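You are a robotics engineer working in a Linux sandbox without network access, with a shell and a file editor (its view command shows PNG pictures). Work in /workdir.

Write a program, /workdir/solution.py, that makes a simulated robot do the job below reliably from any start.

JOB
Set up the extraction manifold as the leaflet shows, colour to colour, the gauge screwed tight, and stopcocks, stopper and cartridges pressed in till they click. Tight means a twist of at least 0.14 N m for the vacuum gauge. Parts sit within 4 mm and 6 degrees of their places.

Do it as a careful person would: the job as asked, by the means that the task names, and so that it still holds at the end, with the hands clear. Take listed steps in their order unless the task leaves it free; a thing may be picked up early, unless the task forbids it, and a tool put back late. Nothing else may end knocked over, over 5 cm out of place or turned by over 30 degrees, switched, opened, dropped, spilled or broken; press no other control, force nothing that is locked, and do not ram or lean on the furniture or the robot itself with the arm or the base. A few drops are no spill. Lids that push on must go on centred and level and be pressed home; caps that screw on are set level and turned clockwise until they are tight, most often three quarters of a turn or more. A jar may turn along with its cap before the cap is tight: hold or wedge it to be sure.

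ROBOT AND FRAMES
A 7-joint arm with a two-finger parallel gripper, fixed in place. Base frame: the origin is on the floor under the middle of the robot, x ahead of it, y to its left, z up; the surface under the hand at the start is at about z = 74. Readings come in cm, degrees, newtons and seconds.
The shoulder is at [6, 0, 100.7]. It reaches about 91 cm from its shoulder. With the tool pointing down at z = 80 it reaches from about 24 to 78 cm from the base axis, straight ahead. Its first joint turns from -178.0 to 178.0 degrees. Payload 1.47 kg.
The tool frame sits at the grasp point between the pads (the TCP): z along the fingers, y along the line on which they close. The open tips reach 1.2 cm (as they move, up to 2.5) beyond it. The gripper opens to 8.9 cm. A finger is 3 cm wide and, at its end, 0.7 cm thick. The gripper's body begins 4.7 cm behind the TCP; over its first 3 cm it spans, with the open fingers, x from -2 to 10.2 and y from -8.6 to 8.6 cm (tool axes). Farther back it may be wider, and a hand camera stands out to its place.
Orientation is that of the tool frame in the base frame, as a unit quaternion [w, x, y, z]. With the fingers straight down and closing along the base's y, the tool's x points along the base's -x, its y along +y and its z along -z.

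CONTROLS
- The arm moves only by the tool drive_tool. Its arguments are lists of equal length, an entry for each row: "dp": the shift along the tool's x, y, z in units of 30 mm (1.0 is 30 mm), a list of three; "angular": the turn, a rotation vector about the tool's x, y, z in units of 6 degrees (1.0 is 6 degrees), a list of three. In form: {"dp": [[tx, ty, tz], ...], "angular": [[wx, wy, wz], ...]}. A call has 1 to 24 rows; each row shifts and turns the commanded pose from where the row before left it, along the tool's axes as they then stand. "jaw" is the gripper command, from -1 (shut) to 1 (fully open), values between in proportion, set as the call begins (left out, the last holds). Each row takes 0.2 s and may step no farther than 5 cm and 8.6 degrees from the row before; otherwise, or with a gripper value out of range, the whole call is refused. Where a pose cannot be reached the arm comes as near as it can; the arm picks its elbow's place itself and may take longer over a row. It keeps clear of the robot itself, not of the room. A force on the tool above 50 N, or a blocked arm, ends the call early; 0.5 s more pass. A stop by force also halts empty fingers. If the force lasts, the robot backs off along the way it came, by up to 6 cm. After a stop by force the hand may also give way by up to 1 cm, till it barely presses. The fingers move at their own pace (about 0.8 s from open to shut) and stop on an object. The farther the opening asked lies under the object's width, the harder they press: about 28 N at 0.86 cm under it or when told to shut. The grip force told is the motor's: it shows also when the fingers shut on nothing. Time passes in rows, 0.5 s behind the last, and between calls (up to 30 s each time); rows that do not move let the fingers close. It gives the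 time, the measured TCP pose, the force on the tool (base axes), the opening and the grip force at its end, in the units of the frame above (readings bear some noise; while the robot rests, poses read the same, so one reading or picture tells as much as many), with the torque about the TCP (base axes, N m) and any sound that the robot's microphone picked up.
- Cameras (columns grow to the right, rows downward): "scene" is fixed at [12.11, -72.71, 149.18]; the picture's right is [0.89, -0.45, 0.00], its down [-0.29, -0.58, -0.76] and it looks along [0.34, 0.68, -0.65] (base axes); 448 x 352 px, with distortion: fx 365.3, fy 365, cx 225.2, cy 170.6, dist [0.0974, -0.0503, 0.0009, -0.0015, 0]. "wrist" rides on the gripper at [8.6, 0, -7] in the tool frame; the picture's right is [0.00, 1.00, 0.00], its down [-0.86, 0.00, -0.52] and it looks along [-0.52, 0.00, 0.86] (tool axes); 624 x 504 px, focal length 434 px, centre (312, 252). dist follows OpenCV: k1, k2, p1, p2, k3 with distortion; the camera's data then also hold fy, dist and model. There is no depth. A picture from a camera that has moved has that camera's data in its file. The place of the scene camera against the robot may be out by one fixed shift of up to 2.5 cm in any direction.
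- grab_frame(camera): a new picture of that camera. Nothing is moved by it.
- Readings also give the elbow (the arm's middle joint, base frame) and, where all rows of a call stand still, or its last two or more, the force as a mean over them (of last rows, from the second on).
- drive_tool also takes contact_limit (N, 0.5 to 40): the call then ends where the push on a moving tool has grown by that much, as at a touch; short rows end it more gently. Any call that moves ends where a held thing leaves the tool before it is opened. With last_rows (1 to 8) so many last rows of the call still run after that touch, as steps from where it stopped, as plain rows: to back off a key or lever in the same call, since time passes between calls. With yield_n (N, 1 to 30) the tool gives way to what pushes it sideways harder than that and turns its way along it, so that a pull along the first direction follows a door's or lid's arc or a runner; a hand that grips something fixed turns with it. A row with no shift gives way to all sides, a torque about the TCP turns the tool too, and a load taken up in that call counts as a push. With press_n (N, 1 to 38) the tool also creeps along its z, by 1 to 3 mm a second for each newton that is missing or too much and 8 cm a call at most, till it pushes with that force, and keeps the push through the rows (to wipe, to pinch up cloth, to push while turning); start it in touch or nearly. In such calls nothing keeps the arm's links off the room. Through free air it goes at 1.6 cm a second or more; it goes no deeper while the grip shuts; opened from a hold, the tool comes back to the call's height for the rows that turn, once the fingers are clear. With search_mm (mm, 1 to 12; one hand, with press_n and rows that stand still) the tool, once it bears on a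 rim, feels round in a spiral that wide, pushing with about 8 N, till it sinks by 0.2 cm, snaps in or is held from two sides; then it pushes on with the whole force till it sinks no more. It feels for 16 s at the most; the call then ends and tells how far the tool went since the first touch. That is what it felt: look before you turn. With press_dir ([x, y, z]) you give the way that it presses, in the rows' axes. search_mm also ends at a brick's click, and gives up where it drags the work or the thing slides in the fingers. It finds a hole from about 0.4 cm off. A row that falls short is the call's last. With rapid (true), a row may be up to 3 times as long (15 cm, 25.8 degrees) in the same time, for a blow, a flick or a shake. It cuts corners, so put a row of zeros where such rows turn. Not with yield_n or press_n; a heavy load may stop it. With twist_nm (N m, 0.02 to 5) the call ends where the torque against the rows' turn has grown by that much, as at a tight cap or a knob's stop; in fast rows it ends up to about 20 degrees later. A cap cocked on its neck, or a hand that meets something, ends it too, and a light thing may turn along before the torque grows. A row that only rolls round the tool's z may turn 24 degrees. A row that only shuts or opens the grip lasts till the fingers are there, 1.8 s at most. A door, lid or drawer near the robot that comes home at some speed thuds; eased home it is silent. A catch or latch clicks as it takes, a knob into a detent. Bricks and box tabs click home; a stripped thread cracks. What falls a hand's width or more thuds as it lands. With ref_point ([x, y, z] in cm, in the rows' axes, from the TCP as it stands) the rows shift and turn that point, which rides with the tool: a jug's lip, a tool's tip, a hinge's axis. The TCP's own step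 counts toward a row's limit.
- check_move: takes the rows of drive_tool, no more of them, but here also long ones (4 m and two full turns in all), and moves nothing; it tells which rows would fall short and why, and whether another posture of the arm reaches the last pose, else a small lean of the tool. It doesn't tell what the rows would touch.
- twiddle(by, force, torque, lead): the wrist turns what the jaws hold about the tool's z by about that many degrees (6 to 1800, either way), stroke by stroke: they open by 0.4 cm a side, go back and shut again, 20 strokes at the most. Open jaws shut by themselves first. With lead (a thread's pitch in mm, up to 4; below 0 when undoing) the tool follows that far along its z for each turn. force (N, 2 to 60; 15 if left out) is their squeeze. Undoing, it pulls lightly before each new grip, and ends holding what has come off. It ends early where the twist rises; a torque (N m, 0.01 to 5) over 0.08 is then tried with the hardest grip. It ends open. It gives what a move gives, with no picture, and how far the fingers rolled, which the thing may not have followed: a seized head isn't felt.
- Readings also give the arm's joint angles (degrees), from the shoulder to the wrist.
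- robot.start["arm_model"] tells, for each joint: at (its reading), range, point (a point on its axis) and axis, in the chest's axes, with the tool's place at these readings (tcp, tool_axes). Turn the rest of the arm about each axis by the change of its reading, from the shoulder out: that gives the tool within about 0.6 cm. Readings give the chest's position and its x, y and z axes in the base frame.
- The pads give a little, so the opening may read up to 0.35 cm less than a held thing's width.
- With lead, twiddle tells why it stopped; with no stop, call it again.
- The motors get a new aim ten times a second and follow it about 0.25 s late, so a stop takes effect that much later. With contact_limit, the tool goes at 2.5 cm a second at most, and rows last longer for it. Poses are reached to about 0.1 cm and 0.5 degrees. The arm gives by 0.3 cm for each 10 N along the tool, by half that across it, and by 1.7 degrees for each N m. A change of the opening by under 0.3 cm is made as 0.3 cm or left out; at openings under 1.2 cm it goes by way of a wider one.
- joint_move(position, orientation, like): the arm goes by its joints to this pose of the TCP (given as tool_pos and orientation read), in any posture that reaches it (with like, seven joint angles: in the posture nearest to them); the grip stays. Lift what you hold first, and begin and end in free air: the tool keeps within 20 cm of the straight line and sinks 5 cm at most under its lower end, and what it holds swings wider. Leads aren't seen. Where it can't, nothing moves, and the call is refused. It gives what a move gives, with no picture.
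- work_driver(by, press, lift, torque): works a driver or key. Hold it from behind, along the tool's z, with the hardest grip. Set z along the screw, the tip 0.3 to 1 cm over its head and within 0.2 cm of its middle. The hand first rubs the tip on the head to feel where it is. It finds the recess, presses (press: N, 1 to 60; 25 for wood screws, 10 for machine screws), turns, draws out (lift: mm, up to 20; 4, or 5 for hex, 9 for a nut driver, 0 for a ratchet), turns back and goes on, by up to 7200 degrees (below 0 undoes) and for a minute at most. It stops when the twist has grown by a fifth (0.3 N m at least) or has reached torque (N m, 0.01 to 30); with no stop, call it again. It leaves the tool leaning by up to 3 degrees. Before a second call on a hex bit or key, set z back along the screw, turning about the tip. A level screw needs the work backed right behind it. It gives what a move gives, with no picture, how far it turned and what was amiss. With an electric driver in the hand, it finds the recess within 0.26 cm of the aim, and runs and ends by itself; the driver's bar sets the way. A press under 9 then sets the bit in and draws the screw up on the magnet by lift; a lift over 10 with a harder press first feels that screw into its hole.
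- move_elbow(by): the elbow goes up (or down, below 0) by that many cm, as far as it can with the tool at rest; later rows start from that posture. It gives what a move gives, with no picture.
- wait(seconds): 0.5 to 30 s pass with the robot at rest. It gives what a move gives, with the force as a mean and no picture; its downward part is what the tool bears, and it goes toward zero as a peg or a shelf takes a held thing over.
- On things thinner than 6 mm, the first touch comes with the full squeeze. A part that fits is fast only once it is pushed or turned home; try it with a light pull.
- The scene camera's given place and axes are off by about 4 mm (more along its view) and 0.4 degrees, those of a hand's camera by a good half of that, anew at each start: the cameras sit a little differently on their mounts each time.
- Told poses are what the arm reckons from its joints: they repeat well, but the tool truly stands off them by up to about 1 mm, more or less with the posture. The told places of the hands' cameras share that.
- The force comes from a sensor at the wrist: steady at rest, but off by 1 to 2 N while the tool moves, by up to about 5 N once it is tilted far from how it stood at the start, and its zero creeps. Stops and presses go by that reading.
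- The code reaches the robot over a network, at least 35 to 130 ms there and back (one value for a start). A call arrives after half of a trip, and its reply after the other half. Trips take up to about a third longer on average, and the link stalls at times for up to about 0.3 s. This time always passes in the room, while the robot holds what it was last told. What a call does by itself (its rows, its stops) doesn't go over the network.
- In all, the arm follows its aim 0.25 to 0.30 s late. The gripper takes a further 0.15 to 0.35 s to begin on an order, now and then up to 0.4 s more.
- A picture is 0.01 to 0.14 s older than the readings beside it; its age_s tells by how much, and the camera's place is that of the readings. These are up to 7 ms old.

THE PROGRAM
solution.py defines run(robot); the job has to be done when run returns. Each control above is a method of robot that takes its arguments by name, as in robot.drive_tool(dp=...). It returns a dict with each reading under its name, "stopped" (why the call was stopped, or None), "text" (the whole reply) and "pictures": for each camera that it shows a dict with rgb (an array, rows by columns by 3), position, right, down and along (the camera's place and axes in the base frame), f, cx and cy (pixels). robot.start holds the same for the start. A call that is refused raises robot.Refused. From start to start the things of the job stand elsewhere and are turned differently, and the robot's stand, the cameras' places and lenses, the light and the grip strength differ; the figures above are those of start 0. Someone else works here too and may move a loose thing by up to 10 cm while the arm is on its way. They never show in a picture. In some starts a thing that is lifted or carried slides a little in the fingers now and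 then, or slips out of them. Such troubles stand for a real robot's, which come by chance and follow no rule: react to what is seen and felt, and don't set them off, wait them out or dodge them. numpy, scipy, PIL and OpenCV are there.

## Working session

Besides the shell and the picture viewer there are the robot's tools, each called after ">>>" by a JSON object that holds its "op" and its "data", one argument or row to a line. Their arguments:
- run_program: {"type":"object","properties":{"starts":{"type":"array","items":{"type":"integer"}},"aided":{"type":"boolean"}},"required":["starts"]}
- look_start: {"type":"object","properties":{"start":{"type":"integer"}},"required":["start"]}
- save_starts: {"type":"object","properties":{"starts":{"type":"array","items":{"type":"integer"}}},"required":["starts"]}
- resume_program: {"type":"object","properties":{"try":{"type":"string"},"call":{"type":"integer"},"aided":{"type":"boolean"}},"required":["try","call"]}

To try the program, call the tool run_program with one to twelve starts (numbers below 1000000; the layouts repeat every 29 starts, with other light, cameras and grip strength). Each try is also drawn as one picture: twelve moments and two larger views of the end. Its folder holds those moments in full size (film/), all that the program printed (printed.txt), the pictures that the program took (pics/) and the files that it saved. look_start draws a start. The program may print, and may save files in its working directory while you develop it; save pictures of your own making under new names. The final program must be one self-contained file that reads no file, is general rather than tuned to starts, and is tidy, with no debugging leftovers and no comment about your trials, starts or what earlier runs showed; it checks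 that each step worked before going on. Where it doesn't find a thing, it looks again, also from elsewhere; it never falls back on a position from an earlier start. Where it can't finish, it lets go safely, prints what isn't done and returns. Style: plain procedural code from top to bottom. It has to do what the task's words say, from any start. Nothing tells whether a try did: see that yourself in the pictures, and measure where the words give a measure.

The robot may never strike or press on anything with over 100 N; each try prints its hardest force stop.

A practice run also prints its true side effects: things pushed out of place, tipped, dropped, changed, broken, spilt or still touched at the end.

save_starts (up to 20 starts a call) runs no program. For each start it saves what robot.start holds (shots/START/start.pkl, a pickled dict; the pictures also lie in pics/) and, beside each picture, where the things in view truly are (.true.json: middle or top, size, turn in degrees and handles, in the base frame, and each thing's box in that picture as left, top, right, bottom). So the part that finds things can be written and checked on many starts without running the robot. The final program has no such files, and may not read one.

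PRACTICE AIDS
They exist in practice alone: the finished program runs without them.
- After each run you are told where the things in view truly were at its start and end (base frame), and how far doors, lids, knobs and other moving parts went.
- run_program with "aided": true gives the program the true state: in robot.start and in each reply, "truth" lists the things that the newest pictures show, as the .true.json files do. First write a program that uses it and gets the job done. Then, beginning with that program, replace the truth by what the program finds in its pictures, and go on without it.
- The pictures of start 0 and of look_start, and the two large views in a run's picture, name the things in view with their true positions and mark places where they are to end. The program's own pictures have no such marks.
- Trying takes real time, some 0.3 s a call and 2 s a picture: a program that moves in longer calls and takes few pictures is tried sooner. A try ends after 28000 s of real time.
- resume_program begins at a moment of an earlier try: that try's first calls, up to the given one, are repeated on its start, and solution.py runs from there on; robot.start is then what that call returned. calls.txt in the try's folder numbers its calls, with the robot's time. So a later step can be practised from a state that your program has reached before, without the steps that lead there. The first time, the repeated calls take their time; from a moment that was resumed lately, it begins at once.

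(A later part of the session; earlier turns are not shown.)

>>> {"op": "run_program", "data": {
  "starts": [152,153,154,155,156,157,158,159,160,161,170,208]
}}

```text
start 152: the program ran to its end; ended at 1984 s after 1160 calls; force stops 0; side effects: none; picture: runs/042_start152/film.png
truly, at the start (base frame, cm): collection rack middle [40.6, 21.9, 79.6], turned -86.0 degrees; manifold lid middle [65.9, 49.7, 77.3], turned -76.0 degrees; red collection tube middle [42.8, 44.1, 79.5], turned -64.0 degrees; yellow collection tube middle [38.4, 53.3, 79.5], turned -64.0 degrees; green collection tube middle [44.3, 41.0, 79.5], turned -64.0 degrees; blue collection tube middle [39.8, 50.2, 79.5], turned -64.0 degrees; purple collection tube middle [41.3, 47.1, 79.5], turned -64.0 degrees; red stopcock middle [66.5, 18.6, 74.7], turned -67.0 degrees; red extraction cartridge middle [74.3, -16.9, 74.9], turned 177.0 degrees; yellow stopcock middle [52.0, -20.3, 74.7], turned -131.0 degrees; yellow extraction cartridge middle [39.7, -7.0, 74.9], turned -15.0 degrees; green stopcock middle [72.3, -24.9, 74.5], turned -15.0 degrees; green extraction cartridge middle [64.8, -8.6, 74.9], turned -35.0 degrees; blue stopcock middle [43.8, -39.6, 74.5], turned -74.0 degrees; blue extraction cartridge middle [34.4, -2.4, 74.9], turned -179.0 degrees; purple stopcock middle [31.2, 6.2, 74.5], turned -105.0 degrees
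truly, at the end (base frame, cm): collection rack middle [52.0, 12.6, 80.4], turned -90.0 degrees; manifold lid middle [52.1, 12.5, 87.3], turned -90.0 degrees; red stopcock middle [51.9, 21.0, 90.1], turned -91.0 degrees; red extraction cartridge middle [52.1, 21.0, 94.9], turned 68.0 degrees; yellow stopcock middle [51.9, 18.0, 90.1], turned -88.0 degrees; yellow extraction cartridge middle [52.1, 18.0, 94.9], turned -70.0 degrees; green stopcock middle [51.9, 15.0, 90.1], turned -90.0 degrees; green extraction cartridge middle [52.1, 15.0, 94.9], turned -95.0 degrees; blue stopcock middle [51.8, 10.0, 90.1], turned -89.0 degrees; blue extraction cartridge middle [52.1, 10.0, 94.9], turned -57.0 degrees; purple stopcock middle [51.8, 7.0, 90.1], turned -91.0 degrees; purple extraction cartridge middle [52.0, 7.1, 94.9], turned -60.0 degrees; blanking stopper middle [52.0, 4.0, 89.6], turned 39.0 degrees; vacuum gauge middle [52.0, -4.7, 83.3], turned -100.0 degrees; vacuum tank middle [52.0, 9.2, 80.4], turned -90.0 degrees; leaflet middle [85.5, 10.2, 87.3], turned -88.0 degrees
At the yellow stopcock: the yellow stopcock was not where it had been.
The manifold is set up.

start 153: the program ran to its end; ended at 1721 s after 1065 calls; force stops 0; side effects: none; picture: runs/042_start153/film.png
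truly, at the start (base frame, cm): collection rack middle [7.7, 72.0, 79.6], turned -45.0 degrees; manifold lid middle [26.4, 81.0, 77.3], turned 44.0 degrees; red collection tube middle [3.6, 62.6, 79.5], turned -46.0 degrees; yellow collection tube middle [-3.5, 69.9, 79.5], turned -46.0 degrees; green collection tube middle [6.0, 60.1, 79.5], turned -46.0 degrees; blue collection tube middle [-1.1, 67.5, 79.5], turned -46.0 degrees; purple collection tube middle [1.3, 65.0, 79.5], turned -46.0 degrees; red stopcock middle [35.4, 28.1, 74.7], turned 10.0 degrees; red extraction cartridge middle [36.6, 16.7, 74.7], turned -38.0 degrees; yellow stopcock middle [56.0, 46.7, 74.7], turned -38.0 degrees; yellow extraction cartridge middle [80.5, 25.8, 74.9], turned -149.0 degrees; green stopcock middle [68.8, 42.1, 74.5], turned 128.0 degrees; green extraction cartridge middle [45.7, 33.3, 74.9], turned 40.0 degrees; blue stopcock middle [49.5, 8.5, 74.7], turned -78.0 degrees; blue extraction cartridge middle [76.4, 48.3, 74.9], turned 152.0 degrees; purple stopcock middle [21.5, 38.8, 74.5], turned -7.0 degrees
truly, at the end (base frame, cm): collection rack middle [35.0, 52.8, 80.4], turned -45.0 degrees; manifold lid middle [35.0, 52.5, 87.3], turned -45.0 degrees; red extraction cartridge middle [36.6, 16.7, 74.7], turned -38.0 degrees; yellow stopcock middle [49.4, 44.6, 74.7], turned -47.0 degrees; yellow extraction cartridge middle [80.5, 25.8, 74.9], turned -149.0 degrees; green stopcock middle [33.1, 54.2, 90.1], turned -45.0 degrees; green extraction cartridge middle [45.7, 33.3, 74.9], turned 40.0 degrees; blue stopcock middle [36.6, 50.6, 90.1], turned -45.0 degrees; blue extraction cartridge middle [76.4, 48.3, 74.9], turned 152.0 degrees; purple stopcock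 middle [38.7, 48.5, 90.1], turned -45.0 degrees; purple extraction cartridge middle [32.8, 32.3, 74.9], turned 90.0 degrees; blanking stopper middle [41.0, 46.5, 89.6], turned 10.0 degrees; vacuum gauge middle [47.2, 40.5, 83.3], turned -120.0 degrees; vacuum tank middle [37.3, 50.4, 80.4], turned -45.0 degrees; gauge stand middle [46.3, 18.0, 74.9], turned -45.0 degrees; stopcock stand middle [56.2, 23.0, 74.8], turned -45.0 degrees
At the yellow stopcock: the fingers did not get a true hold on the yellow stopcock.
At the yellow stopcock: there is no way to take the yellow stopcock.
At the yellow stopcock: there is no way to take the yellow stopcock.
At the yellow stopcock: there is no way to take the yellow stopcock.
At the yellow stopcock: there is no way to take the yellow stopcock.
At the yellow stopcock: there is no way to take the yellow stopcock.
At the yellow stopcock: there is no way to take the yellow stopcock.
At the yellow stopcock: there is no way to take the yellow stopcock.
At the yellow stopcock: there is no way to take the yellow stopcock.
At the yellow stopcock: there is no way to take the yellow stopcock.
At the yellow stopcock: there is no way to take the yellow stopcock.
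At the yellow stopcock: there is no way to take the yellow stopcock.
At the yellow stopcock: there is no way to take the yellow stopcock.
At the yellow stopcock: there is no way to take the yellow stopcock.
At the yellow stopcock: there is no way to take the yellow stopcock.
At the yellow stopcock: there is no way to take the yellow stopcock.
At the yellow stopcock: there is no way to take the yellow stopcock.
At the yellow stopcock: there is no way to take the yellow stopcock.
At the yellow stopcock: there is no way to take the yellow stopcock.
At the yellow stopcock: there is no way to take the yellow stopcock.
Not done: yellow stopcock, red cartridge, yellow cartridge, green cartridge, blue cartridge, purple cartridge

start 154: the program ran to its end; ended at 2218 s after 1223 calls; force stops 0; side effects: none; picture: runs/042_start154/film.png
truly, at the start (base frame, cm): collection rack middle [47.1, 37.6, 79.6], turned -93.0 degrees; manifold lid middle [61.7, 39.9, 77.3], turned -89.0 degrees; red collection tube middle [35.4, 30.5, 79.5], turned -90.0 degrees; yellow collection tube middle [35.3, 40.7, 79.5], turned -90.0 degrees; green collection tube middle [35.4, 27.1, 79.5], turned -90.0 degrees; blue collection tube middle [35.4, 37.3, 79.5], turned -90.0 degrees; purple collection tube middle [35.4, 33.9, 79.5], turned -90.0 degrees; red stopcock middle [30.4, 4.0, 74.7], turned 82.0 degrees; red extraction cartridge middle [51.4, -20.9, 74.9], turned 177.0 degrees; yellow stopcock middle [52.4, -47.6, 74.5], turned 59.0 degrees; yellow extraction cartridge middle [67.6, -20.3, 74.9], turned -94.0 degrees; green stopcock middle [63.2, -7.5, 74.5], turned -115.0 degrees; green extraction cartridge middle [71.4, -41.3, 74.9], turned 117.0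 degrees; blue stopcock middle [41.5, -42.5, 74.7], turned -110.0 degrees; blue extraction cartridge middle [50.9, -27.6, 74.9], turned -18.0 degrees; purple stopcock middle [75.6, -32.2, 74.5], turned 121.0 degrees
truly, at the end (base frame, cm): collection rack middle [52.1, 7.6, 80.4], turned -90.0 degrees; manifold lid middle [51.9, 7.5, 87.3], turned -90.0 degrees; red stopcock middle [51.7, 16.0, 90.1], turned -90.0 degrees; red extraction cartridge middle [51.9, 16.0, 95.0], turned -53.0 degrees; yellow stopcock middle [51.7, 13.0, 90.1], turned -89.0 degrees; yellow extraction cartridge middle [51.9, 13.0, 94.9], turned -51.0 degrees; green stopcock middle [51.7, 10.0, 90.1], turned -89.0 degrees; green extraction cartridge middle [51.9, 10.0, 94.9], turned -51.0 degrees; blue stopcock middle [51.7, 5.0, 90.1], turned -90.0 degrees; blue extraction cartridge middle [51.9, 5.0, 94.9], turned -170.0 degrees; purple stopcock middle [51.7, 2.0, 90.1], turned -90.0 degrees; purple extraction cartridge middle [51.9, 2.0, 94.9], turned -108.0 degrees; blanking stopper middle [51.9, -1.0, 89.6], turned -20.0 degrees; vacuum gauge middle [52.0, -9.7, 83.3], turned -47.0 degrees; vacuum tank middle [52.0, 4.2, 80.4], turned -90.0 degrees; collection tube stand middle [35.4, 33.9, 76.0], turned -90.0 degrees
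At the lid: the lid slipped out of the fingers.
At the purple stopcock: the purple stopcock slipped out of the fingers.
At the purple stopcock: the fingers did not get a true hold on the purple stopcock.
The manifold is set up.

start 155: the program ran to its end; ended at 2120 s after 1194 calls; force stops 0; side effects: none; picture: runs/042_start155/film.png
truly, at the start (base frame, cm): collection rack middle [49.4, 45.8, 79.6], turned -78.0 degrees; manifold lid middle [65.8, 48.8, 77.3], turned 75.0 degrees; red collection tube middle [35.2, 37.0, 79.5], turned -92.0 degrees; yellow collection tube middle [35.6, 47.2, 79.5], turned -92.0 degrees; green collection tube middle [35.1, 33.6, 79.5], turned -92.0 degrees; blue collection tube middle [35.5, 43.8, 79.5], turned -92.0 degrees; purple collection tube middle [35.3, 40.4, 79.5], turned -92.0 degrees; red stopcock middle [40.6, -37.8, 74.7], turned -27.0 degrees; red extraction cartridge middle [38.5, 1.2, 74.9], turned 100.0 degrees; yellow stopcock middle [40.5, -8.6, 74.5], turned 117.0 degrees; yellow extraction cartridge middle [58.0, -39.1, 74.9], turned -46.0 degrees; green stopcock middle [41.1, 9.5, 74.5], turned 98.0 degrees; green extraction cartridge middle [68.5, 13.9, 74.9], turned 57.0 degrees; blue stopcock middle [48.8, -41.2, 74.5], turned -27.0 degrees; blue extraction cartridge middle [34.0, -11.0, 74.9], turned -70.0 degrees; purple stopcock middle [51.6, -13.4, 74.5], turned -98.0 degrees
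truly, at the end (base frame, cm): collection rack middle [51.9, 12.6, 80.4], turned -90.0 degrees; manifold lid middle [52.1, 12.5, 87.3], turned -90.0 degrees; red stopcock middle [51.9, 21.0, 90.1], turned -89.0 degrees; red extraction cartridge middle [52.1, 21.0, 94.9], turned 66.0 degrees; yellow stopcock middle [51.9, 18.0, 90.1], turned -89.0 degrees; yellow extraction cartridge middle [52.1, 18.0, 94.9], turned 110.0 degrees; green stopcock middle [51.9, 15.0, 90.1], turned -90.0 degrees; green extraction cartridge middle [52.1, 15.0, 95.0], turned -64.0 degrees; blue stopcock middle [51.9, 10.0, 90.1], turned -90.0 degrees; blue extraction cartridge middle [52.1, 10.0, 94.9], turned -62.0 degrees; purple stopcock middle [51.8, 7.0, 90.1], turned -90.0 degrees; purple extraction cartridge middle [52.0, 6.9, 94.9], turned -68.0 degrees; blanking stopper middle [52.0, 4.0, 89.6], turned 9.0 degrees; vacuum gauge middle [52.0, -4.7, 83.3], turned -76.0 degrees; vacuum tank middle [52.0, 9.2, 80.4], turned -90.0 degrees; collection tube stand middle [35.3, 40.4, 76.0], turned -92.0 degrees
At the red stopcock: the red stopcock has turned in the fingers.
At the yellow cartridge: the yellow cartridge slipped out of the fingers.
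The manifold is set up.

start 156: the program ran to its end; ended at 6204 s after 3894 calls; force stops 0; side effects: none; picture: runs/042_start156/film.png
truly, at the start (base frame, cm): collection rack middle [19.7, 39.5, 79.6], turned -31.0 degrees; manifold lid middle [22.6, 81.7, 77.3], turned 27.0 degrees; red collection tube middle [12.3, 59.9, 79.5], turned -48.0 degrees; yellow collection tube middle [5.4, 67.5, 79.5], turned -48.0 degrees; green collection tube middle [14.6, 57.4, 79.5], turned -48.0 degrees; blue collection tube middle [7.7, 65.0, 79.5], turned -48.0 degrees; purple collection tube middle [10.0, 62.4, 79.5], turned -48.0 degrees; red stopcock middle [57.1, 43.1, 74.7], turned 73.0 degrees; red extraction cartridge middle [73.5, 39.9, 74.9], turned -157.0 degrees; yellow stopcock middle [72.6, 9.6, 74.5], turned -106.0 degrees; yellow extraction cartridge middle [70.8, 30.7, 74.9], turned -25.0 degrees; green stopcock middle [52.6, 31.7, 74.5], turned 8.0 degrees; green extraction cartridge middle [29.3, 24.4, 74.9], turned -83.0 degrees; blue stopcock middle [38.0, 13.0, 74.7], turned -122.0 degrees; blue extraction cartridge middle [37.3, 28.7, 74.9], turned -157.0 degrees; purple stopcock middle [40.4, 19.0, 74.5], turned -110.0 degrees
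truly, at the end (base frame, cm): collection rack middle [36.9, 41.4, 80.4], turned -49.0 degrees; manifold lid middle [36.8, 40.9, 88.8], turned -48.0 degrees; red stopcock middle [31.2, 46.7, 92.7], turned -48.0 degrees; red extraction cartridge middle [31.7, 46.4, 97.4], turned 144.0 degrees; yellow stopcock middle [33.2, 44.5, 92.3], turned -47.0 degrees; yellow extraction cartridge middle [33.7, 44.2, 97.1], turned -47.0 degrees; green stopcock middle [35.2, 42.3, 91.9], turned -47.0 degrees; green extraction cartridge middle [35.8, 41.9, 96.7], turned -9.0 degrees; blue stopcock middle [38.5, 38.6, 91.3], turned -47.0 degrees; blue extraction cartridge middle [24.0, 32.0, 74.9], turned 31.0 degrees; purple stopcock middle [40.5, 36.4, 90.9], turned -47.0 degrees; purple extraction cartridge middle [56.9, 5.0, 74.9], turned 61.0 degrees; blanking stopper middle [42.6, 34.4, 90.0], turned 50.0 degrees; vacuum gauge middle [48.1, 28.2, 83.3], turned -94.0 degrees; vacuum tank middle [39.0, 38.8, 80.4], turned -49.0 degrees; gauge stand middle [46.3, 11.0, 74.9], turned -45.0 degrees
e measured.
At the blue cartridge: the blue stopcock could not be measured.
At the blue cartridge: the blue stopcock could not be measured.
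At the blue cartridge: the blue stopcock could not be measured.
At the blue cartridge: the blue stopcock could not be measured.
At the blue cartridge: the blue stopcock could not be measured.
At the blue cartridge: the blue stopcock could not be measured.
At the blue cartridge: the blue stopcock could not be measured.
At the purple cartridge: the purple stopcock could not be measured.
At the purple cartridge: the purple stopcock could not be measured.
At the purple cartridge: the purple stopcock could not be measured.
At the purple cartridge: the purple stopcock could not be measured.
At the purple cartridge: the purple stopcock could not be measured.
At the purple cartridge: the purple stopcock could not be measured.
At the purple cartridge: the purple stopcock could not be measured.
At the purple cartridge: the purple stopcock could not be measured.
At the purple cartridge: the purple stopcock could not be measured.
At the purple cartridge: the purple stopcock could not be measured.
At the blue cartridge: the blue stopcock could not be measured.
At the blue cartridge: the blue stopcock could not be measured.
At the blue cartridge: the blue stopcock could not be measured.
At the blue cartridge: the blue stopcock could not be measured.
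At the blue cartridge: the blue stopcock could not be measured.
At the blue cartridge: the blue stopcock could not be measured.
At the blue cartridge: the blue stopcock could not be measured.
At the blue cartridge: the hand met something on its way in.
At the blue cartridge: the blue stopcock could not be measured.
At the blue cartridge: the blue stopcock could not be measured.
At the purple cartridge: the purple stopcock could not be measured.
At the purple cartridge: the purple stopcock could not be measured.
At the purple cartridge: the purple stopcock could not be measured.
At the purple cartridge: the purple stopcock could not be measured.
At the purple cartridge: the purple stopcock could not be measured.
At the purple cartridge: the purple stopcock could not be measured.
At the purple cartridge: the purple stopcock could not be measured.
At the purple cartridge: the purple stopcock could not be measured.
At the purple cartridge: the purple stopcock could not be measured.
At the purple cartridge: the purple stopcock could not be measured.
Not done: blue cartridge, purple cartridge

start 157: the program ran to its end; ended at 2000 s after 1150 calls; force stops 0; side effects: none; picture: runs/042_start157/film.png
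truly, at the start (base frame, cm): collection rack middle [9.1, 62.6, 79.6], turned -47.0 degrees; manifold lid middle [21.6, 77.8, 77.3], turned 58.0 degrees; red collection tube middle [6.0, 47.4, 79.5], turned -48.0 degrees; yellow collection tube middle [-0.8, 55.0, 79.5], turned -48.0 degrees; green collection tube middle [8.3, 44.9, 79.5], turned -48.0 degrees; blue collection tube middle [1.5, 52.5, 79.5], turned -48.0 degrees; purple collection tube middle [3.8, 49.9, 79.5], turned -48.0 degrees; red stopcock middle [42.7, 22.7, 74.5], turned -51.0 degrees; red extraction cartridge middle [35.0, 30.7, 74.9], turned -88.0 degrees; yellow stopcock middle [39.6, 14.8, 74.5], turned -125.0 degrees; yellow extraction cartridge middle [68.9, 3.4, 74.9], turned -69.0 degrees; green extraction cartridge middle [77.0, 39.9, 74.9], turned -88.0 degrees; blue stopcock middle [56.3, -2.8, 74.5], turned 25.0 degrees; blue extraction cartridge middle [27.7, 23.7, 74.9], turned -43.0 degrees; purple stopcock middle [65.3, 36.3, 74.5], turned 124.0 degrees; purple extraction cartridge middle [56.9, 38.5, 74.9], turned -74.0 degrees
truly, at the end (base frame, cm): collection rack middle [35.0, 45.8, 80.4], turned -45.0 degrees; manifold lid middle [34.9, 45.6, 87.3], turned -45.0 degrees; red stopcock middle [28.8, 51.5, 90.1], turned -45.0 degrees; red extraction cartridge middle [28.9, 51.6, 94.9], turned 46.0 degrees; yellow stopcock middle [30.9, 49.3, 90.1], turned -45.0 degrees; yellow extraction cartridge middle [31.0, 49.5, 94.9], turned -48.0 degrees; green stopcock middle [33.0, 47.2, 90.1], turned -46.0 degrees; green extraction cartridge middle [33.2, 47.4, 94.9], turned -11.0 degrees; blue stopcock middle [36.6, 43.7, 90.1], turned -45.0 degrees; blue extraction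 cartridge middle [36.7, 43.8, 94.9], turned 4.0 degrees; purple stopcock middle [38.7, 41.6, 90.1], turned -45.0 degrees; purple extraction cartridge middle [38.8, 41.8, 95.0], turned -61.0 degrees; blanking stopper middle [40.9, 39.6, 89.6], turned 71.0 degrees; vacuum gauge middle [47.2, 33.4, 83.3], turned -80.0 degrees; vacuum tank middle [37.3, 43.3, 80.4], turned -45.0 degrees; collection tube stand middle [3.8, 49.9, 76.0], turned -48.0 degrees
The manifold is set up.

start 158: the program ran to its end; ended at 2033 s after 1176 calls; force stops 0; side effects: none; picture: runs/042_start158/film.png
truly, at the start (base frame, cm): collection rack middle [44.9, 39.4, 79.6], turned -81.0 degrees; manifold lid middle [61.5, 39.0, 77.3], turned -79.0 degrees; red collection tube middle [33.0, 36.1, 79.5], turned -92.0 degrees; yellow collection tube middle [33.4, 46.3, 79.5], turned -92.0 degrees; green collection tube middle [32.9, 32.7, 79.5], turned -92.0 degrees; blue collection tube middle [33.3, 42.9, 79.5], turned -92.0 degrees; purple collection tube middle [33.2, 39.5, 79.5], turned -92.0 degrees; red stopcock middle [43.9, -4.4, 74.7], turned 154.0 degrees; red extraction cartridge middle [57.0, -41.0, 74.9], turned -125.0 degrees; yellow stopcock middle [54.0, -9.4, 74.5], turned 29.0 degrees; yellow extraction cartridge middle [36.0, -2.9, 74.9], turned 68.0 degrees; green stopcock middle [66.7, 16.3, 74.5], turned 59.0 degrees; green extraction cartridge middle [42.8, -9.3, 74.9], turned 160.0 degrees; blue stopcock middle [52.0, -18.5, 74.5], turned 1.0 degrees; blue extraction cartridge middle [65.5, 6.9, 74.9], turned -94.0 degrees; purple stopcock middle [67.7, -3.1, 74.5], turned 76.0 degrees
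truly, at the end (base frame, cm): collection rack middle [52.0, 12.6, 80.4], turned -90.0 degrees; manifold lid middle [51.9, 12.4, 87.3], turned -90.0 degrees; red stopcock middle [51.7, 20.9, 90.1], turned -90.0 degrees; red extraction cartridge middle [51.9, 20.9, 94.9], turned 86.0 degrees; yellow stopcock middle [51.7, 17.9, 90.1], turned -90.0 degrees; yellow extraction cartridge middle [51.9, 17.8, 94.9], turned -87.0 degrees; green stopcock middle [51.7, 14.9, 90.1], turned -90.0 degrees; green extraction cartridge middle [51.9, 14.9, 94.9], turned -114.0 degrees; blue stopcock middle [51.7, 9.9, 90.1], turned -90.0 degrees; blue extraction cartridge middle [51.9, 9.9, 94.9], turned -74.0 degrees; purple stopcock middle [51.7, 6.9, 90.1], turned -90.0 degrees; purple extraction cartridge middle [51.9, 6.9, 94.9], turned -94.0 degrees; blanking stopper middle [51.9, 3.9, 89.6], turned 13.0 degrees; vacuum gauge middle [52.0, -4.7, 83.3], turned 24.0 degrees; vacuum tank middle [52.0, 9.2, 80.4], turned -90.0 degrees; leaflet middle [82.9, 19.6, 87.3], turned -92.0 degrees
At the red stopcock: the red stopcock has turned in the fingers.
The manifold is set up.

start 159: the program ran to its end; ended at 2102 s after 1202 calls; force stops 0; side effects: none; picture: runs/042_start159/film.png
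truly, at the start (base frame, cm): collection rack middle [44.6, 51.1, 79.6], turned -73.0 degrees; manifold lid middle [60.0, 42.7, 77.3], turned -98.0 degrees; red collection tube middle [32.0, 30.6, 79.5], turned -94.0 degrees; yellow collection tube middle [32.7, 40.8, 79.5], turned -94.0 degrees; green collection tube middle [31.8, 27.2, 79.5], turned -94.0 degrees; blue collection tube middle [32.4, 37.4, 79.5], turned -94.0 degrees; purple collection tube middle [32.2, 34.0, 79.5], turned -94.0 degrees; red stopcock middle [44.6, -2.9, 74.7], turned -73.0 degrees; red extraction cartridge middle [52.5, -20.8, 74.9], turned 93.0 degrees; yellow stopcock middle [40.2, -7.6, 74.5], turned 91.0 degrees; yellow extraction cartridge middle [36.8, 1.6, 74.9], turned -22.0 degrees; green stopcock middle [61.6, -3.6, 74.5], turned -115.0 degrees; green extraction cartridge middle [67.1, -13.3, 74.9], turned 110.0 degrees; blue stopcock middle [48.3, -29.7, 74.5], turned -5.0 degrees; blue extraction cartridge middle [37.8, 10.8, 74.9], turned 34.0 degrees; purple stopcock middle [32.8, -5.4, 74.5], turned 46.0 degrees
truly, at the end (base frame, cm): collection rack middle [52.0, 12.6, 80.4], turned -90.0 degrees; manifold lid middle [52.1, 12.5, 87.3], turned -90.0 degrees; red collection tube middle [52.0, 21.2, 80.3], turned -90.0 degrees; red stopcock middle [51.8, 21.0, 90.1], turned -91.0 degrees; red extraction cartridge middle [52.0, 21.0, 94.9], turned 5.0 degrees; yellow stopcock middle [51.9, 18.0, 90.1], turned -89.0 degrees; yellow extraction cartridge middle [52.1, 18.0, 94.9], turned -45.0 degrees; green stopcock middle [51.9, 15.0, 90.1], turned -89.0 degrees; green extraction cartridge middle [52.1, 15.0, 94.9], turned -91.0 degrees; blue stopcock middle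 [51.9, 10.0, 90.1], turned -88.0 degrees; blue extraction cartridge middle [52.1, 10.0, 94.9], turned -61.0 degrees; purple stopcock middle [51.9, 7.0, 90.1], turned -90.0 degrees; purple extraction cartridge middle [52.1, 7.1, 94.9], turned -69.0 degrees; blanking stopper middle [52.1, 4.0, 89.6], turned -1.0 degrees; vacuum gauge middle [52.0, -4.7, 83.3], turned -41.0 degrees; vacuum tank middle [52.0, 9.2, 80.4], turned -90.0 degrees
The manifold is set up.

start 160: the program ran to its end; ended at 798 s after 661 calls; force stops 0; side effects: none; picture: runs/042_start160/film.png
truly, at the start (base frame, cm): collection rack middle [41.7, 35.5, 79.6], turned -84.0 degrees; manifold lid middle [62.4, 39.3, 77.3], turned 156.0 degrees; red collection tube middle [31.9, 22.2, 79.5], turned -89.0 degrees; yellow collection tube middle [31.8, 32.4, 79.5], turned -89.0 degrees; green collection tube middle [32.0, 18.8, 79.5], turned -89.0 degrees; blue collection tube middle [31.9, 29.0, 79.5], turned -89.0 degrees; purple collection tube middle [31.9, 25.6, 79.5], turned -89.0 degrees; red stopcock middle [63.8, -18.0, 74.7], turned 60.0 degrees; red extraction cartridge middle [62.6, -4.4, 74.9], turned -80.0 degrees; yellow stopcock middle [31.9, -16.7, 74.5], turned -92.0 degrees; yellow extraction cartridge middle [47.4, -19.9, 74.9], turned 12.0 degrees; green stopcock middle [31.7, 12.4, 74.5], turned 43.0 degrees; green extraction cartridge middle [61.5, -40.6, 74.9], turned -127.0 degrees; blue stopcock middle [51.3, -49.7, 74.5], turned -101.0 degrees; blue extraction cartridge middle [33.2, -4.2, 74.9], turned -35.0 degrees; purple stopcock middle [62.5, -51.2, 74.5], turned -137.0 degrees
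truly, at the end (base frame, cm): collection rack middle [41.7, 35.5, 79.6], turned -84.0 degrees; manifold lid middle [62.4, 39.3, 77.3], turned 156.0 degrees; red collection tube middle [31.9, 22.2, 79.5], turned -89.0 degrees; yellow collection tube middle [31.8, 32.4, 79.5], turned -89.0 degrees; green collection tube middle [32.0, 18.8, 79.5], turned -89.0 degrees; blue collection tube middle [31.9, 29.0, 79.5], turned -89.0 degrees; purple collection tube middle [31.9, 25.6, 79.5], turned -89.0 degrees; red stopcock middle [63.8, -18.0, 74.7], turned 60.0 degrees; red extraction cartridge middle [62.6, -4.4, 74.9], turned -80.0 degrees; yellow stopcock middle [31.9, -16.7, 74.5], turned -92.0 degrees; yellow extraction cartridge middle [47.4, -19.9, 74.9], turned 12.0 degrees; green stopcock middle [31.7, 12.4, 74.5], turned 43.0 degrees; green extraction cartridge middle [61.5, -40.6, 74.9], turned -127.0 degrees; blue stopcock middle [51.3, -49.7, 74.5], turned -101.0 degrees; blue extraction cartridge middle [33.2, -4.2, 74.9], turned -35.0 degrees; purple stopcock middle [62.5, -51.2, 74.5], turned -137.0 degrees
At the gauge: the gauge is not to be found.
At the gauge: the gauge is not to be found.
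At the gauge: the gauge is not to be found.
At the gauge: the gauge is not to be found.
Not done: gauge, rack, red tube, yellow tube, green tube, blue tube, purple tube, lid, stopper, red stopcock, yellow stopcock, green stopcock, blue stopcock, purple stopcock, red cartridge, yellow cartridge, green cartridge, blue cartridge, purple cartridge

start 161: the program ran to its end; ended at 779 s after 655 calls; force stops 0; side effects: none; picture: runs/042_start161/film.png
truly, at the start (base frame, cm): collection rack middle [52.4, 48.1, 79.6], turned -103.0 degrees; manifold lid middle [70.2, 53.3, 77.3], turned 107.0 degrees; red collection tube middle [36.5, 31.4, 79.5], turned -82.0 degrees; yellow collection tube middle [35.1, 41.5, 79.5], turned -82.0 degrees; green collection tube middle [37.0, 28.1, 79.5], turned -82.0 degrees; blue collection tube middle [35.5, 38.2, 79.5], turned -82.0 degrees; purple collection tube middle [36.0, 34.8, 79.5], turned -82.0 degrees; red stopcock middle [31.7, 1.6, 74.7], turned -148.0 degrees; red extraction cartridge middle [74.3, -29.6, 74.9], turned 67.0 degrees; yellow stopcock middle [46.8, -39.0, 74.5], turned 50.0 degrees; yellow extraction cartridge middle [40.4, 12.1, 74.9], turned 160.0 degrees; green stopcock middle [36.4, 18.1, 74.5], turned 134.0 degrees; green extraction cartridge middle [28.8, -14.6, 74.9], turned -78.0 degrees; blue stopcock middle [51.3, -7.5, 74.5], turned 163.0 degrees; blue extraction cartridge middle [32.3, -6.5, 74.9], turned -73.0 degrees; purple stopcock middle [58.0, -4.8, 74.5], turned -137.0 degrees
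truly, at the end (base frame, cm): collection rack middle [52.4, 48.1, 79.6], turned -103.0 degrees; manifold lid middle [70.2, 53.3, 77.3], turned 107.0 degrees; red collection tube middle [36.5, 31.4, 79.5], turned -82.0 degrees; yellow collection tube middle [35.1, 41.5, 79.5], turned -82.0 degrees; green collection tube middle [37.0, 28.1, 79.5], turned -82.0 degrees; blue collection tube middle [35.5, 38.2, 79.5], turned -82.0 degrees; purple collection tube middle [36.0, 34.8, 79.5], turned -82.0 degrees; red stopcock middle [31.7, 1.6, 74.7], turned -148.0 degrees; yellow stopcock middle [46.8, -39.0, 74.5], turned 50.0 degrees; yellow extraction cartridge middle [40.4, 12.1, 74.9], turned 160.0 degrees; green stopcock middle [36.4, 18.1, 74.5], turned 134.0 degrees; green extraction cartridge middle [28.6, -14.6, 74.9], turned -159.0 degrees; blue stopcock middle [51.3, -7.5, 74.5], turned 163.0 degrees; blue extraction cartridge middle [28.4, -8.6, 74.8], turned 39.0 degrees; purple stopcock middle [58.0, -4.8, 74.5], turned -137.0 degrees; purple extraction cartridge middle [58.2, -35.5, 74.9], turned 128.0 degrees
The blue cartridge has been moved.
At the gauge: the gauge is not to be found.
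At the gauge: the gauge is not to be found.
At the gauge: the gauge is not to be found.
At the gauge: the gauge is not to be found.
Not done: gauge, rack, red tube, yellow tube, green tube, blue tube, purple tube, lid, stopper, red stopcock, yellow stopcock, green stopcock, blue stopcock, purple stopcock, red cartridge, yellow cartridge, green cartridge, blue cartridge, purple cartridge

start 170: the program ran to its end; ended at 2091 s after 1182 calls; force stops 0; side effects: none; picture: runs/042_start170/film.png
truly, at the start (base frame, cm): collection rack middle [47.3, 51.9, 79.6], turned -76.0 degrees; manifold lid middle [68.8, 55.5, 77.3], turned 31.0 degrees; red collection tube middle [33.3, 31.9, 79.5], turned -108.0 degrees; yellow collection tube middle [36.4, 41.6, 79.5], turned -108.0 degrees; green collection tube middle [32.2, 28.7, 79.5], turned -108.0 degrees; blue collection tube middle [35.4, 38.4, 79.5], turned -108.0 degrees; purple collection tube middle [34.3, 35.2, 79.5], turned -108.0 degrees; red extraction cartridge middle [55.4, -37.0, 74.9], turned 28.0 degrees; yellow stopcock middle [52.3, -4.9, 74.5], turned -82.0 degrees; yellow extraction cartridge middle [41.6, 10.5, 74.9], turned -126.0 degrees; green stopcock middle [51.2, -15.0, 74.5], turned -1.0 degrees; green extraction cartridge middle [60.4, 6.8, 74.9], turned -65.0 degrees; blue stopcock middle [32.8, 2.0, 74.5], turned 53.0 degrees; blue extraction cartridge middle [68.3, 17.7, 74.9], turned 178.0 degrees; purple extraction cartridge middle [64.7, 7.5, 74.9], turned -30.0 degrees; blanking stopper middle [60.4, -5.4, 74.6], turned -69.0 degrees
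truly, at the end (base frame, cm): collection rack middle [52.0, 17.7, 80.4], turned -90.0 degrees; manifold lid middle [52.0, 17.4, 87.3], turned -90.0 degrees; red stopcock middle [51.9, 25.9, 90.1], turned -91.0 degrees; red extraction cartridge middle [52.0, 25.9, 94.9], turned 11.0 degrees; yellow stopcock middle [51.9, 22.9, 90.1], turned -91.0 degrees; yellow extraction cartridge middle [52.0, 22.9, 94.9], turned -53.0 degrees; green stopcock middle [51.9, 19.9, 90.1], turned -90.0 degrees; green extraction cartridge middle [52.1, 20.0, 94.9], turned -53.0 degrees; blue stopcock middle [51.8, 14.9, 90.1], turned -91.0 degrees; blue extraction cartridge middle [52.1, 14.9, 94.9], turned -4.0 degrees; purple stopcock middle [51.8, 11.9, 90.1], turned -90.0 degrees; purple extraction cartridge middle [52.1, 12.0, 94.9], turned -68.0 degrees; vacuum gauge middle [52.0, 0.3, 83.3], turned 38.0 degrees; vacuum tank middle [52.0, 14.3, 80.4], turned -90.0 degrees; collection tube stand middle [34.3, 35.2, 76.0], turned -108.0 degrees; leaflet middle [82.0, 4.1, 87.3], turned -90.0 degrees
The manifold is set up.

start 208: the program ran to its end; ended at 2250 s after 1209 calls; force stops 0; side effects: none; picture: runs/042_start208/film.png
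truly, at the start (base frame, cm): collection rack middle [54.6, 55.8, 79.6], turned -89.0 degrees; manifold lid middle [75.0, 52.3, 77.3], turned 169.0 degrees; red collection tube middle [35.2, 35.8, 79.5], turned -80.0 degrees; yellow collection tube middle [33.4, 45.8, 79.5], turned -80.0 degrees; green collection tube middle [35.8, 32.4, 79.5], turned -80.0 degrees; blue collection tube middle [34.0, 42.5, 79.5], turned -80.0 degrees; purple collection tube middle [34.6, 39.1, 79.5], turned -80.0 degrees; red stopcock middle [40.1, 6.3, 74.7], turned -44.0 degrees; red extraction cartridge middle [65.6, -7.7, 74.9], turned 6.0 degrees; yellow stopcock middle [33.3, -21.4, 74.5], turned -33.0 degrees; yellow extraction cartridge middle [44.8, -27.3, 75.4], turned -63.0 degrees; green stopcock middle [67.8, 19.5, 74.5], turned -41.0 degrees; green extraction cartridge middle [65.3, -16.6, 74.9], turned -108.0 degrees; blue stopcock middle [42.2, -0.4, 74.5], turned -109.0 degrees; blue extraction cartridge middle [60.7, 3.4, 74.9], turned 10.0 degrees; purple stopcock middle [38.5, -20.0, 74.5], turned -50.0 degrees
truly, at the end (base frame, cm): collection rack middle [52.1, 22.6, 80.4], turned -91.0 degrees; manifold lid middle [51.9, 22.3, 87.3], turned -90.0 degrees; red stopcock middle [51.7, 30.8, 90.1], turned -90.0 degrees; red extraction cartridge middle [51.9, 30.8, 94.9], turned 13.0 degrees; yellow stopcock middle [51.7, 27.8, 90.1], turned -89.0 degrees; yellow extraction cartridge middle [51.9, 27.8, 94.9], turned -69.0 degrees; green stopcock middle [51.7, 24.8, 90.1], turned -90.0 degrees; green extraction cartridge middle [51.9, 24.8, 94.9], turned -101.0 degrees; blue stopcock middle [51.6, 19.8, 90.1], turned -90.0 degrees; blue extraction cartridge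 middle [51.8, 19.9, 94.9], turned -73.0 degrees; purple stopcock middle [51.6, 16.9, 90.1], turned -90.0 degrees; purple extraction cartridge middle [51.8, 16.9, 94.9], turned -64.0 degrees; blanking stopper middle [51.8, 13.9, 89.6], turned -32.0 degrees; vacuum gauge middle [51.8, 5.2, 83.3], turned 111.0 degrees; vacuum tank middle [51.9, 19.2, 80.4], turned -91.0 degrees; collection tube stand middle [34.6, 39.1, 76.0], turned -80.0 degrees
At the lid: the fingers did not get a true hold on the lid.
The manifold is set up.
```

```bash
cd /workdir && for s in 160 161 156 153; do echo "== $s"; ls runs/042_start$s | tr '\n' ' '; ls runs/042_start$s/pics | wc -l; uniq -c runs/042_start$s/printed.txt | head -20; done; cat dev/t_raw.py; nproc
```

```text
== 160
calls.txt film film.png pics printed.txt solution.py 388
      4 At the gauge: the gauge is not to be found.
      1 Not done: gauge, rack, red tube, yellow tube, green tube, blue tube, purple tube, lid, stopper, red stopcock, yellow stopcock, green stopcock, blue stopcock, purple stopcock, red cartridge, yellow cartridge, green cartridge, blue cartridge, purple cartridge
== 161
calls.txt film film.png pics printed.txt solution.py 398
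      1 The blue cartridge has been moved.
      4 At the gauge: the gauge is not to be found.
      1 Not done: gauge, rack, red tube, yellow tube, green tube, blue tube, purple tube, lid, stopper, red stopcock, yellow stopcock, green stopcock, blue stopcock, purple stopcock, red cartridge, yellow cartridge, green cartridge, blue cartridge, purple cartridge
== 156
calls.txt film film.png pics printed.txt solution.py 1400
      1 At the green stopcock: the green stopcock has turned in the fingers.
     10 At the blue cartridge: the blue stopcock could not be measured.
     10 At the purple cartridge: the purple stopcock could not be measured.
      7 At the blue cartridge: the blue stopcock could not be measured.
      1 At the blue cartridge: the hand met something on its way in.
      2 At the blue cartridge: the blue stopcock could not be measured.
     10 At the purple cartridge: the purple stopcock could not be measured.
      1 Not done: blue cartridge, purple cartridge
== 153
calls.txt film film.png pics printed.txt solution.py 422
      1 At the yellow stopcock: the fingers did not get a true hold on the yellow stopcock.
     19 At the yellow stopcock: there is no way to take the yellow stopcock.
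      1 Not done: yellow stopcock, red cartridge, yellow cartridge, green cartridge, blue cartridge, purple cartridge
"""views from a final-build run (no pickles)"""
from common import *
def raw_view(f,gap=8.88):
    j=json.load(open(f)); p=dict(j); p['rgb']=cv2.imread(f[:-4]+'png')[:,:,::-1]
    cam=told_camera(p); STATE['mount']=NOM
    tool=cam@inverse(NOM)
    STATE['reading']=dict(orientation=quaternion(tool),tool_pos=tool[:3,3].tolist(),finger_gap=gap)
    v=make_view(p); v['name']=f[-14:-11]; return v
if __name__=='__main__':
    reset(5); ims=[]
    fs=sorted(glob.glob('/workdir/runs/039_start150/pics/*wrist.json'))
    print(open(fs[1]).read()[:500])
    for f in fs[1:]:
        v=raw_view(f); px=project(v,np.array([[75,52.3,78.]]))[0]
        if 0<px[0]<624 and 0<px[1]<504:
            im=canvas(v,.7); cv2.putText(im,v['name'],(3,12),0,.45,(0,0,255),1); ims.append(im)
    fs=sorted(glob.glob('/workdir/runs/039_start147/pics/*wrist.png'),key=lambda f:int(os.path.basename(f).split('_')[0]))
    ims=ims[:7]+[cv2.resize(cv2.imread(f),None,fx=.7,fy=.7) for f in (fs[-2],fs[-5])]
    tile(ims,3)
2
```

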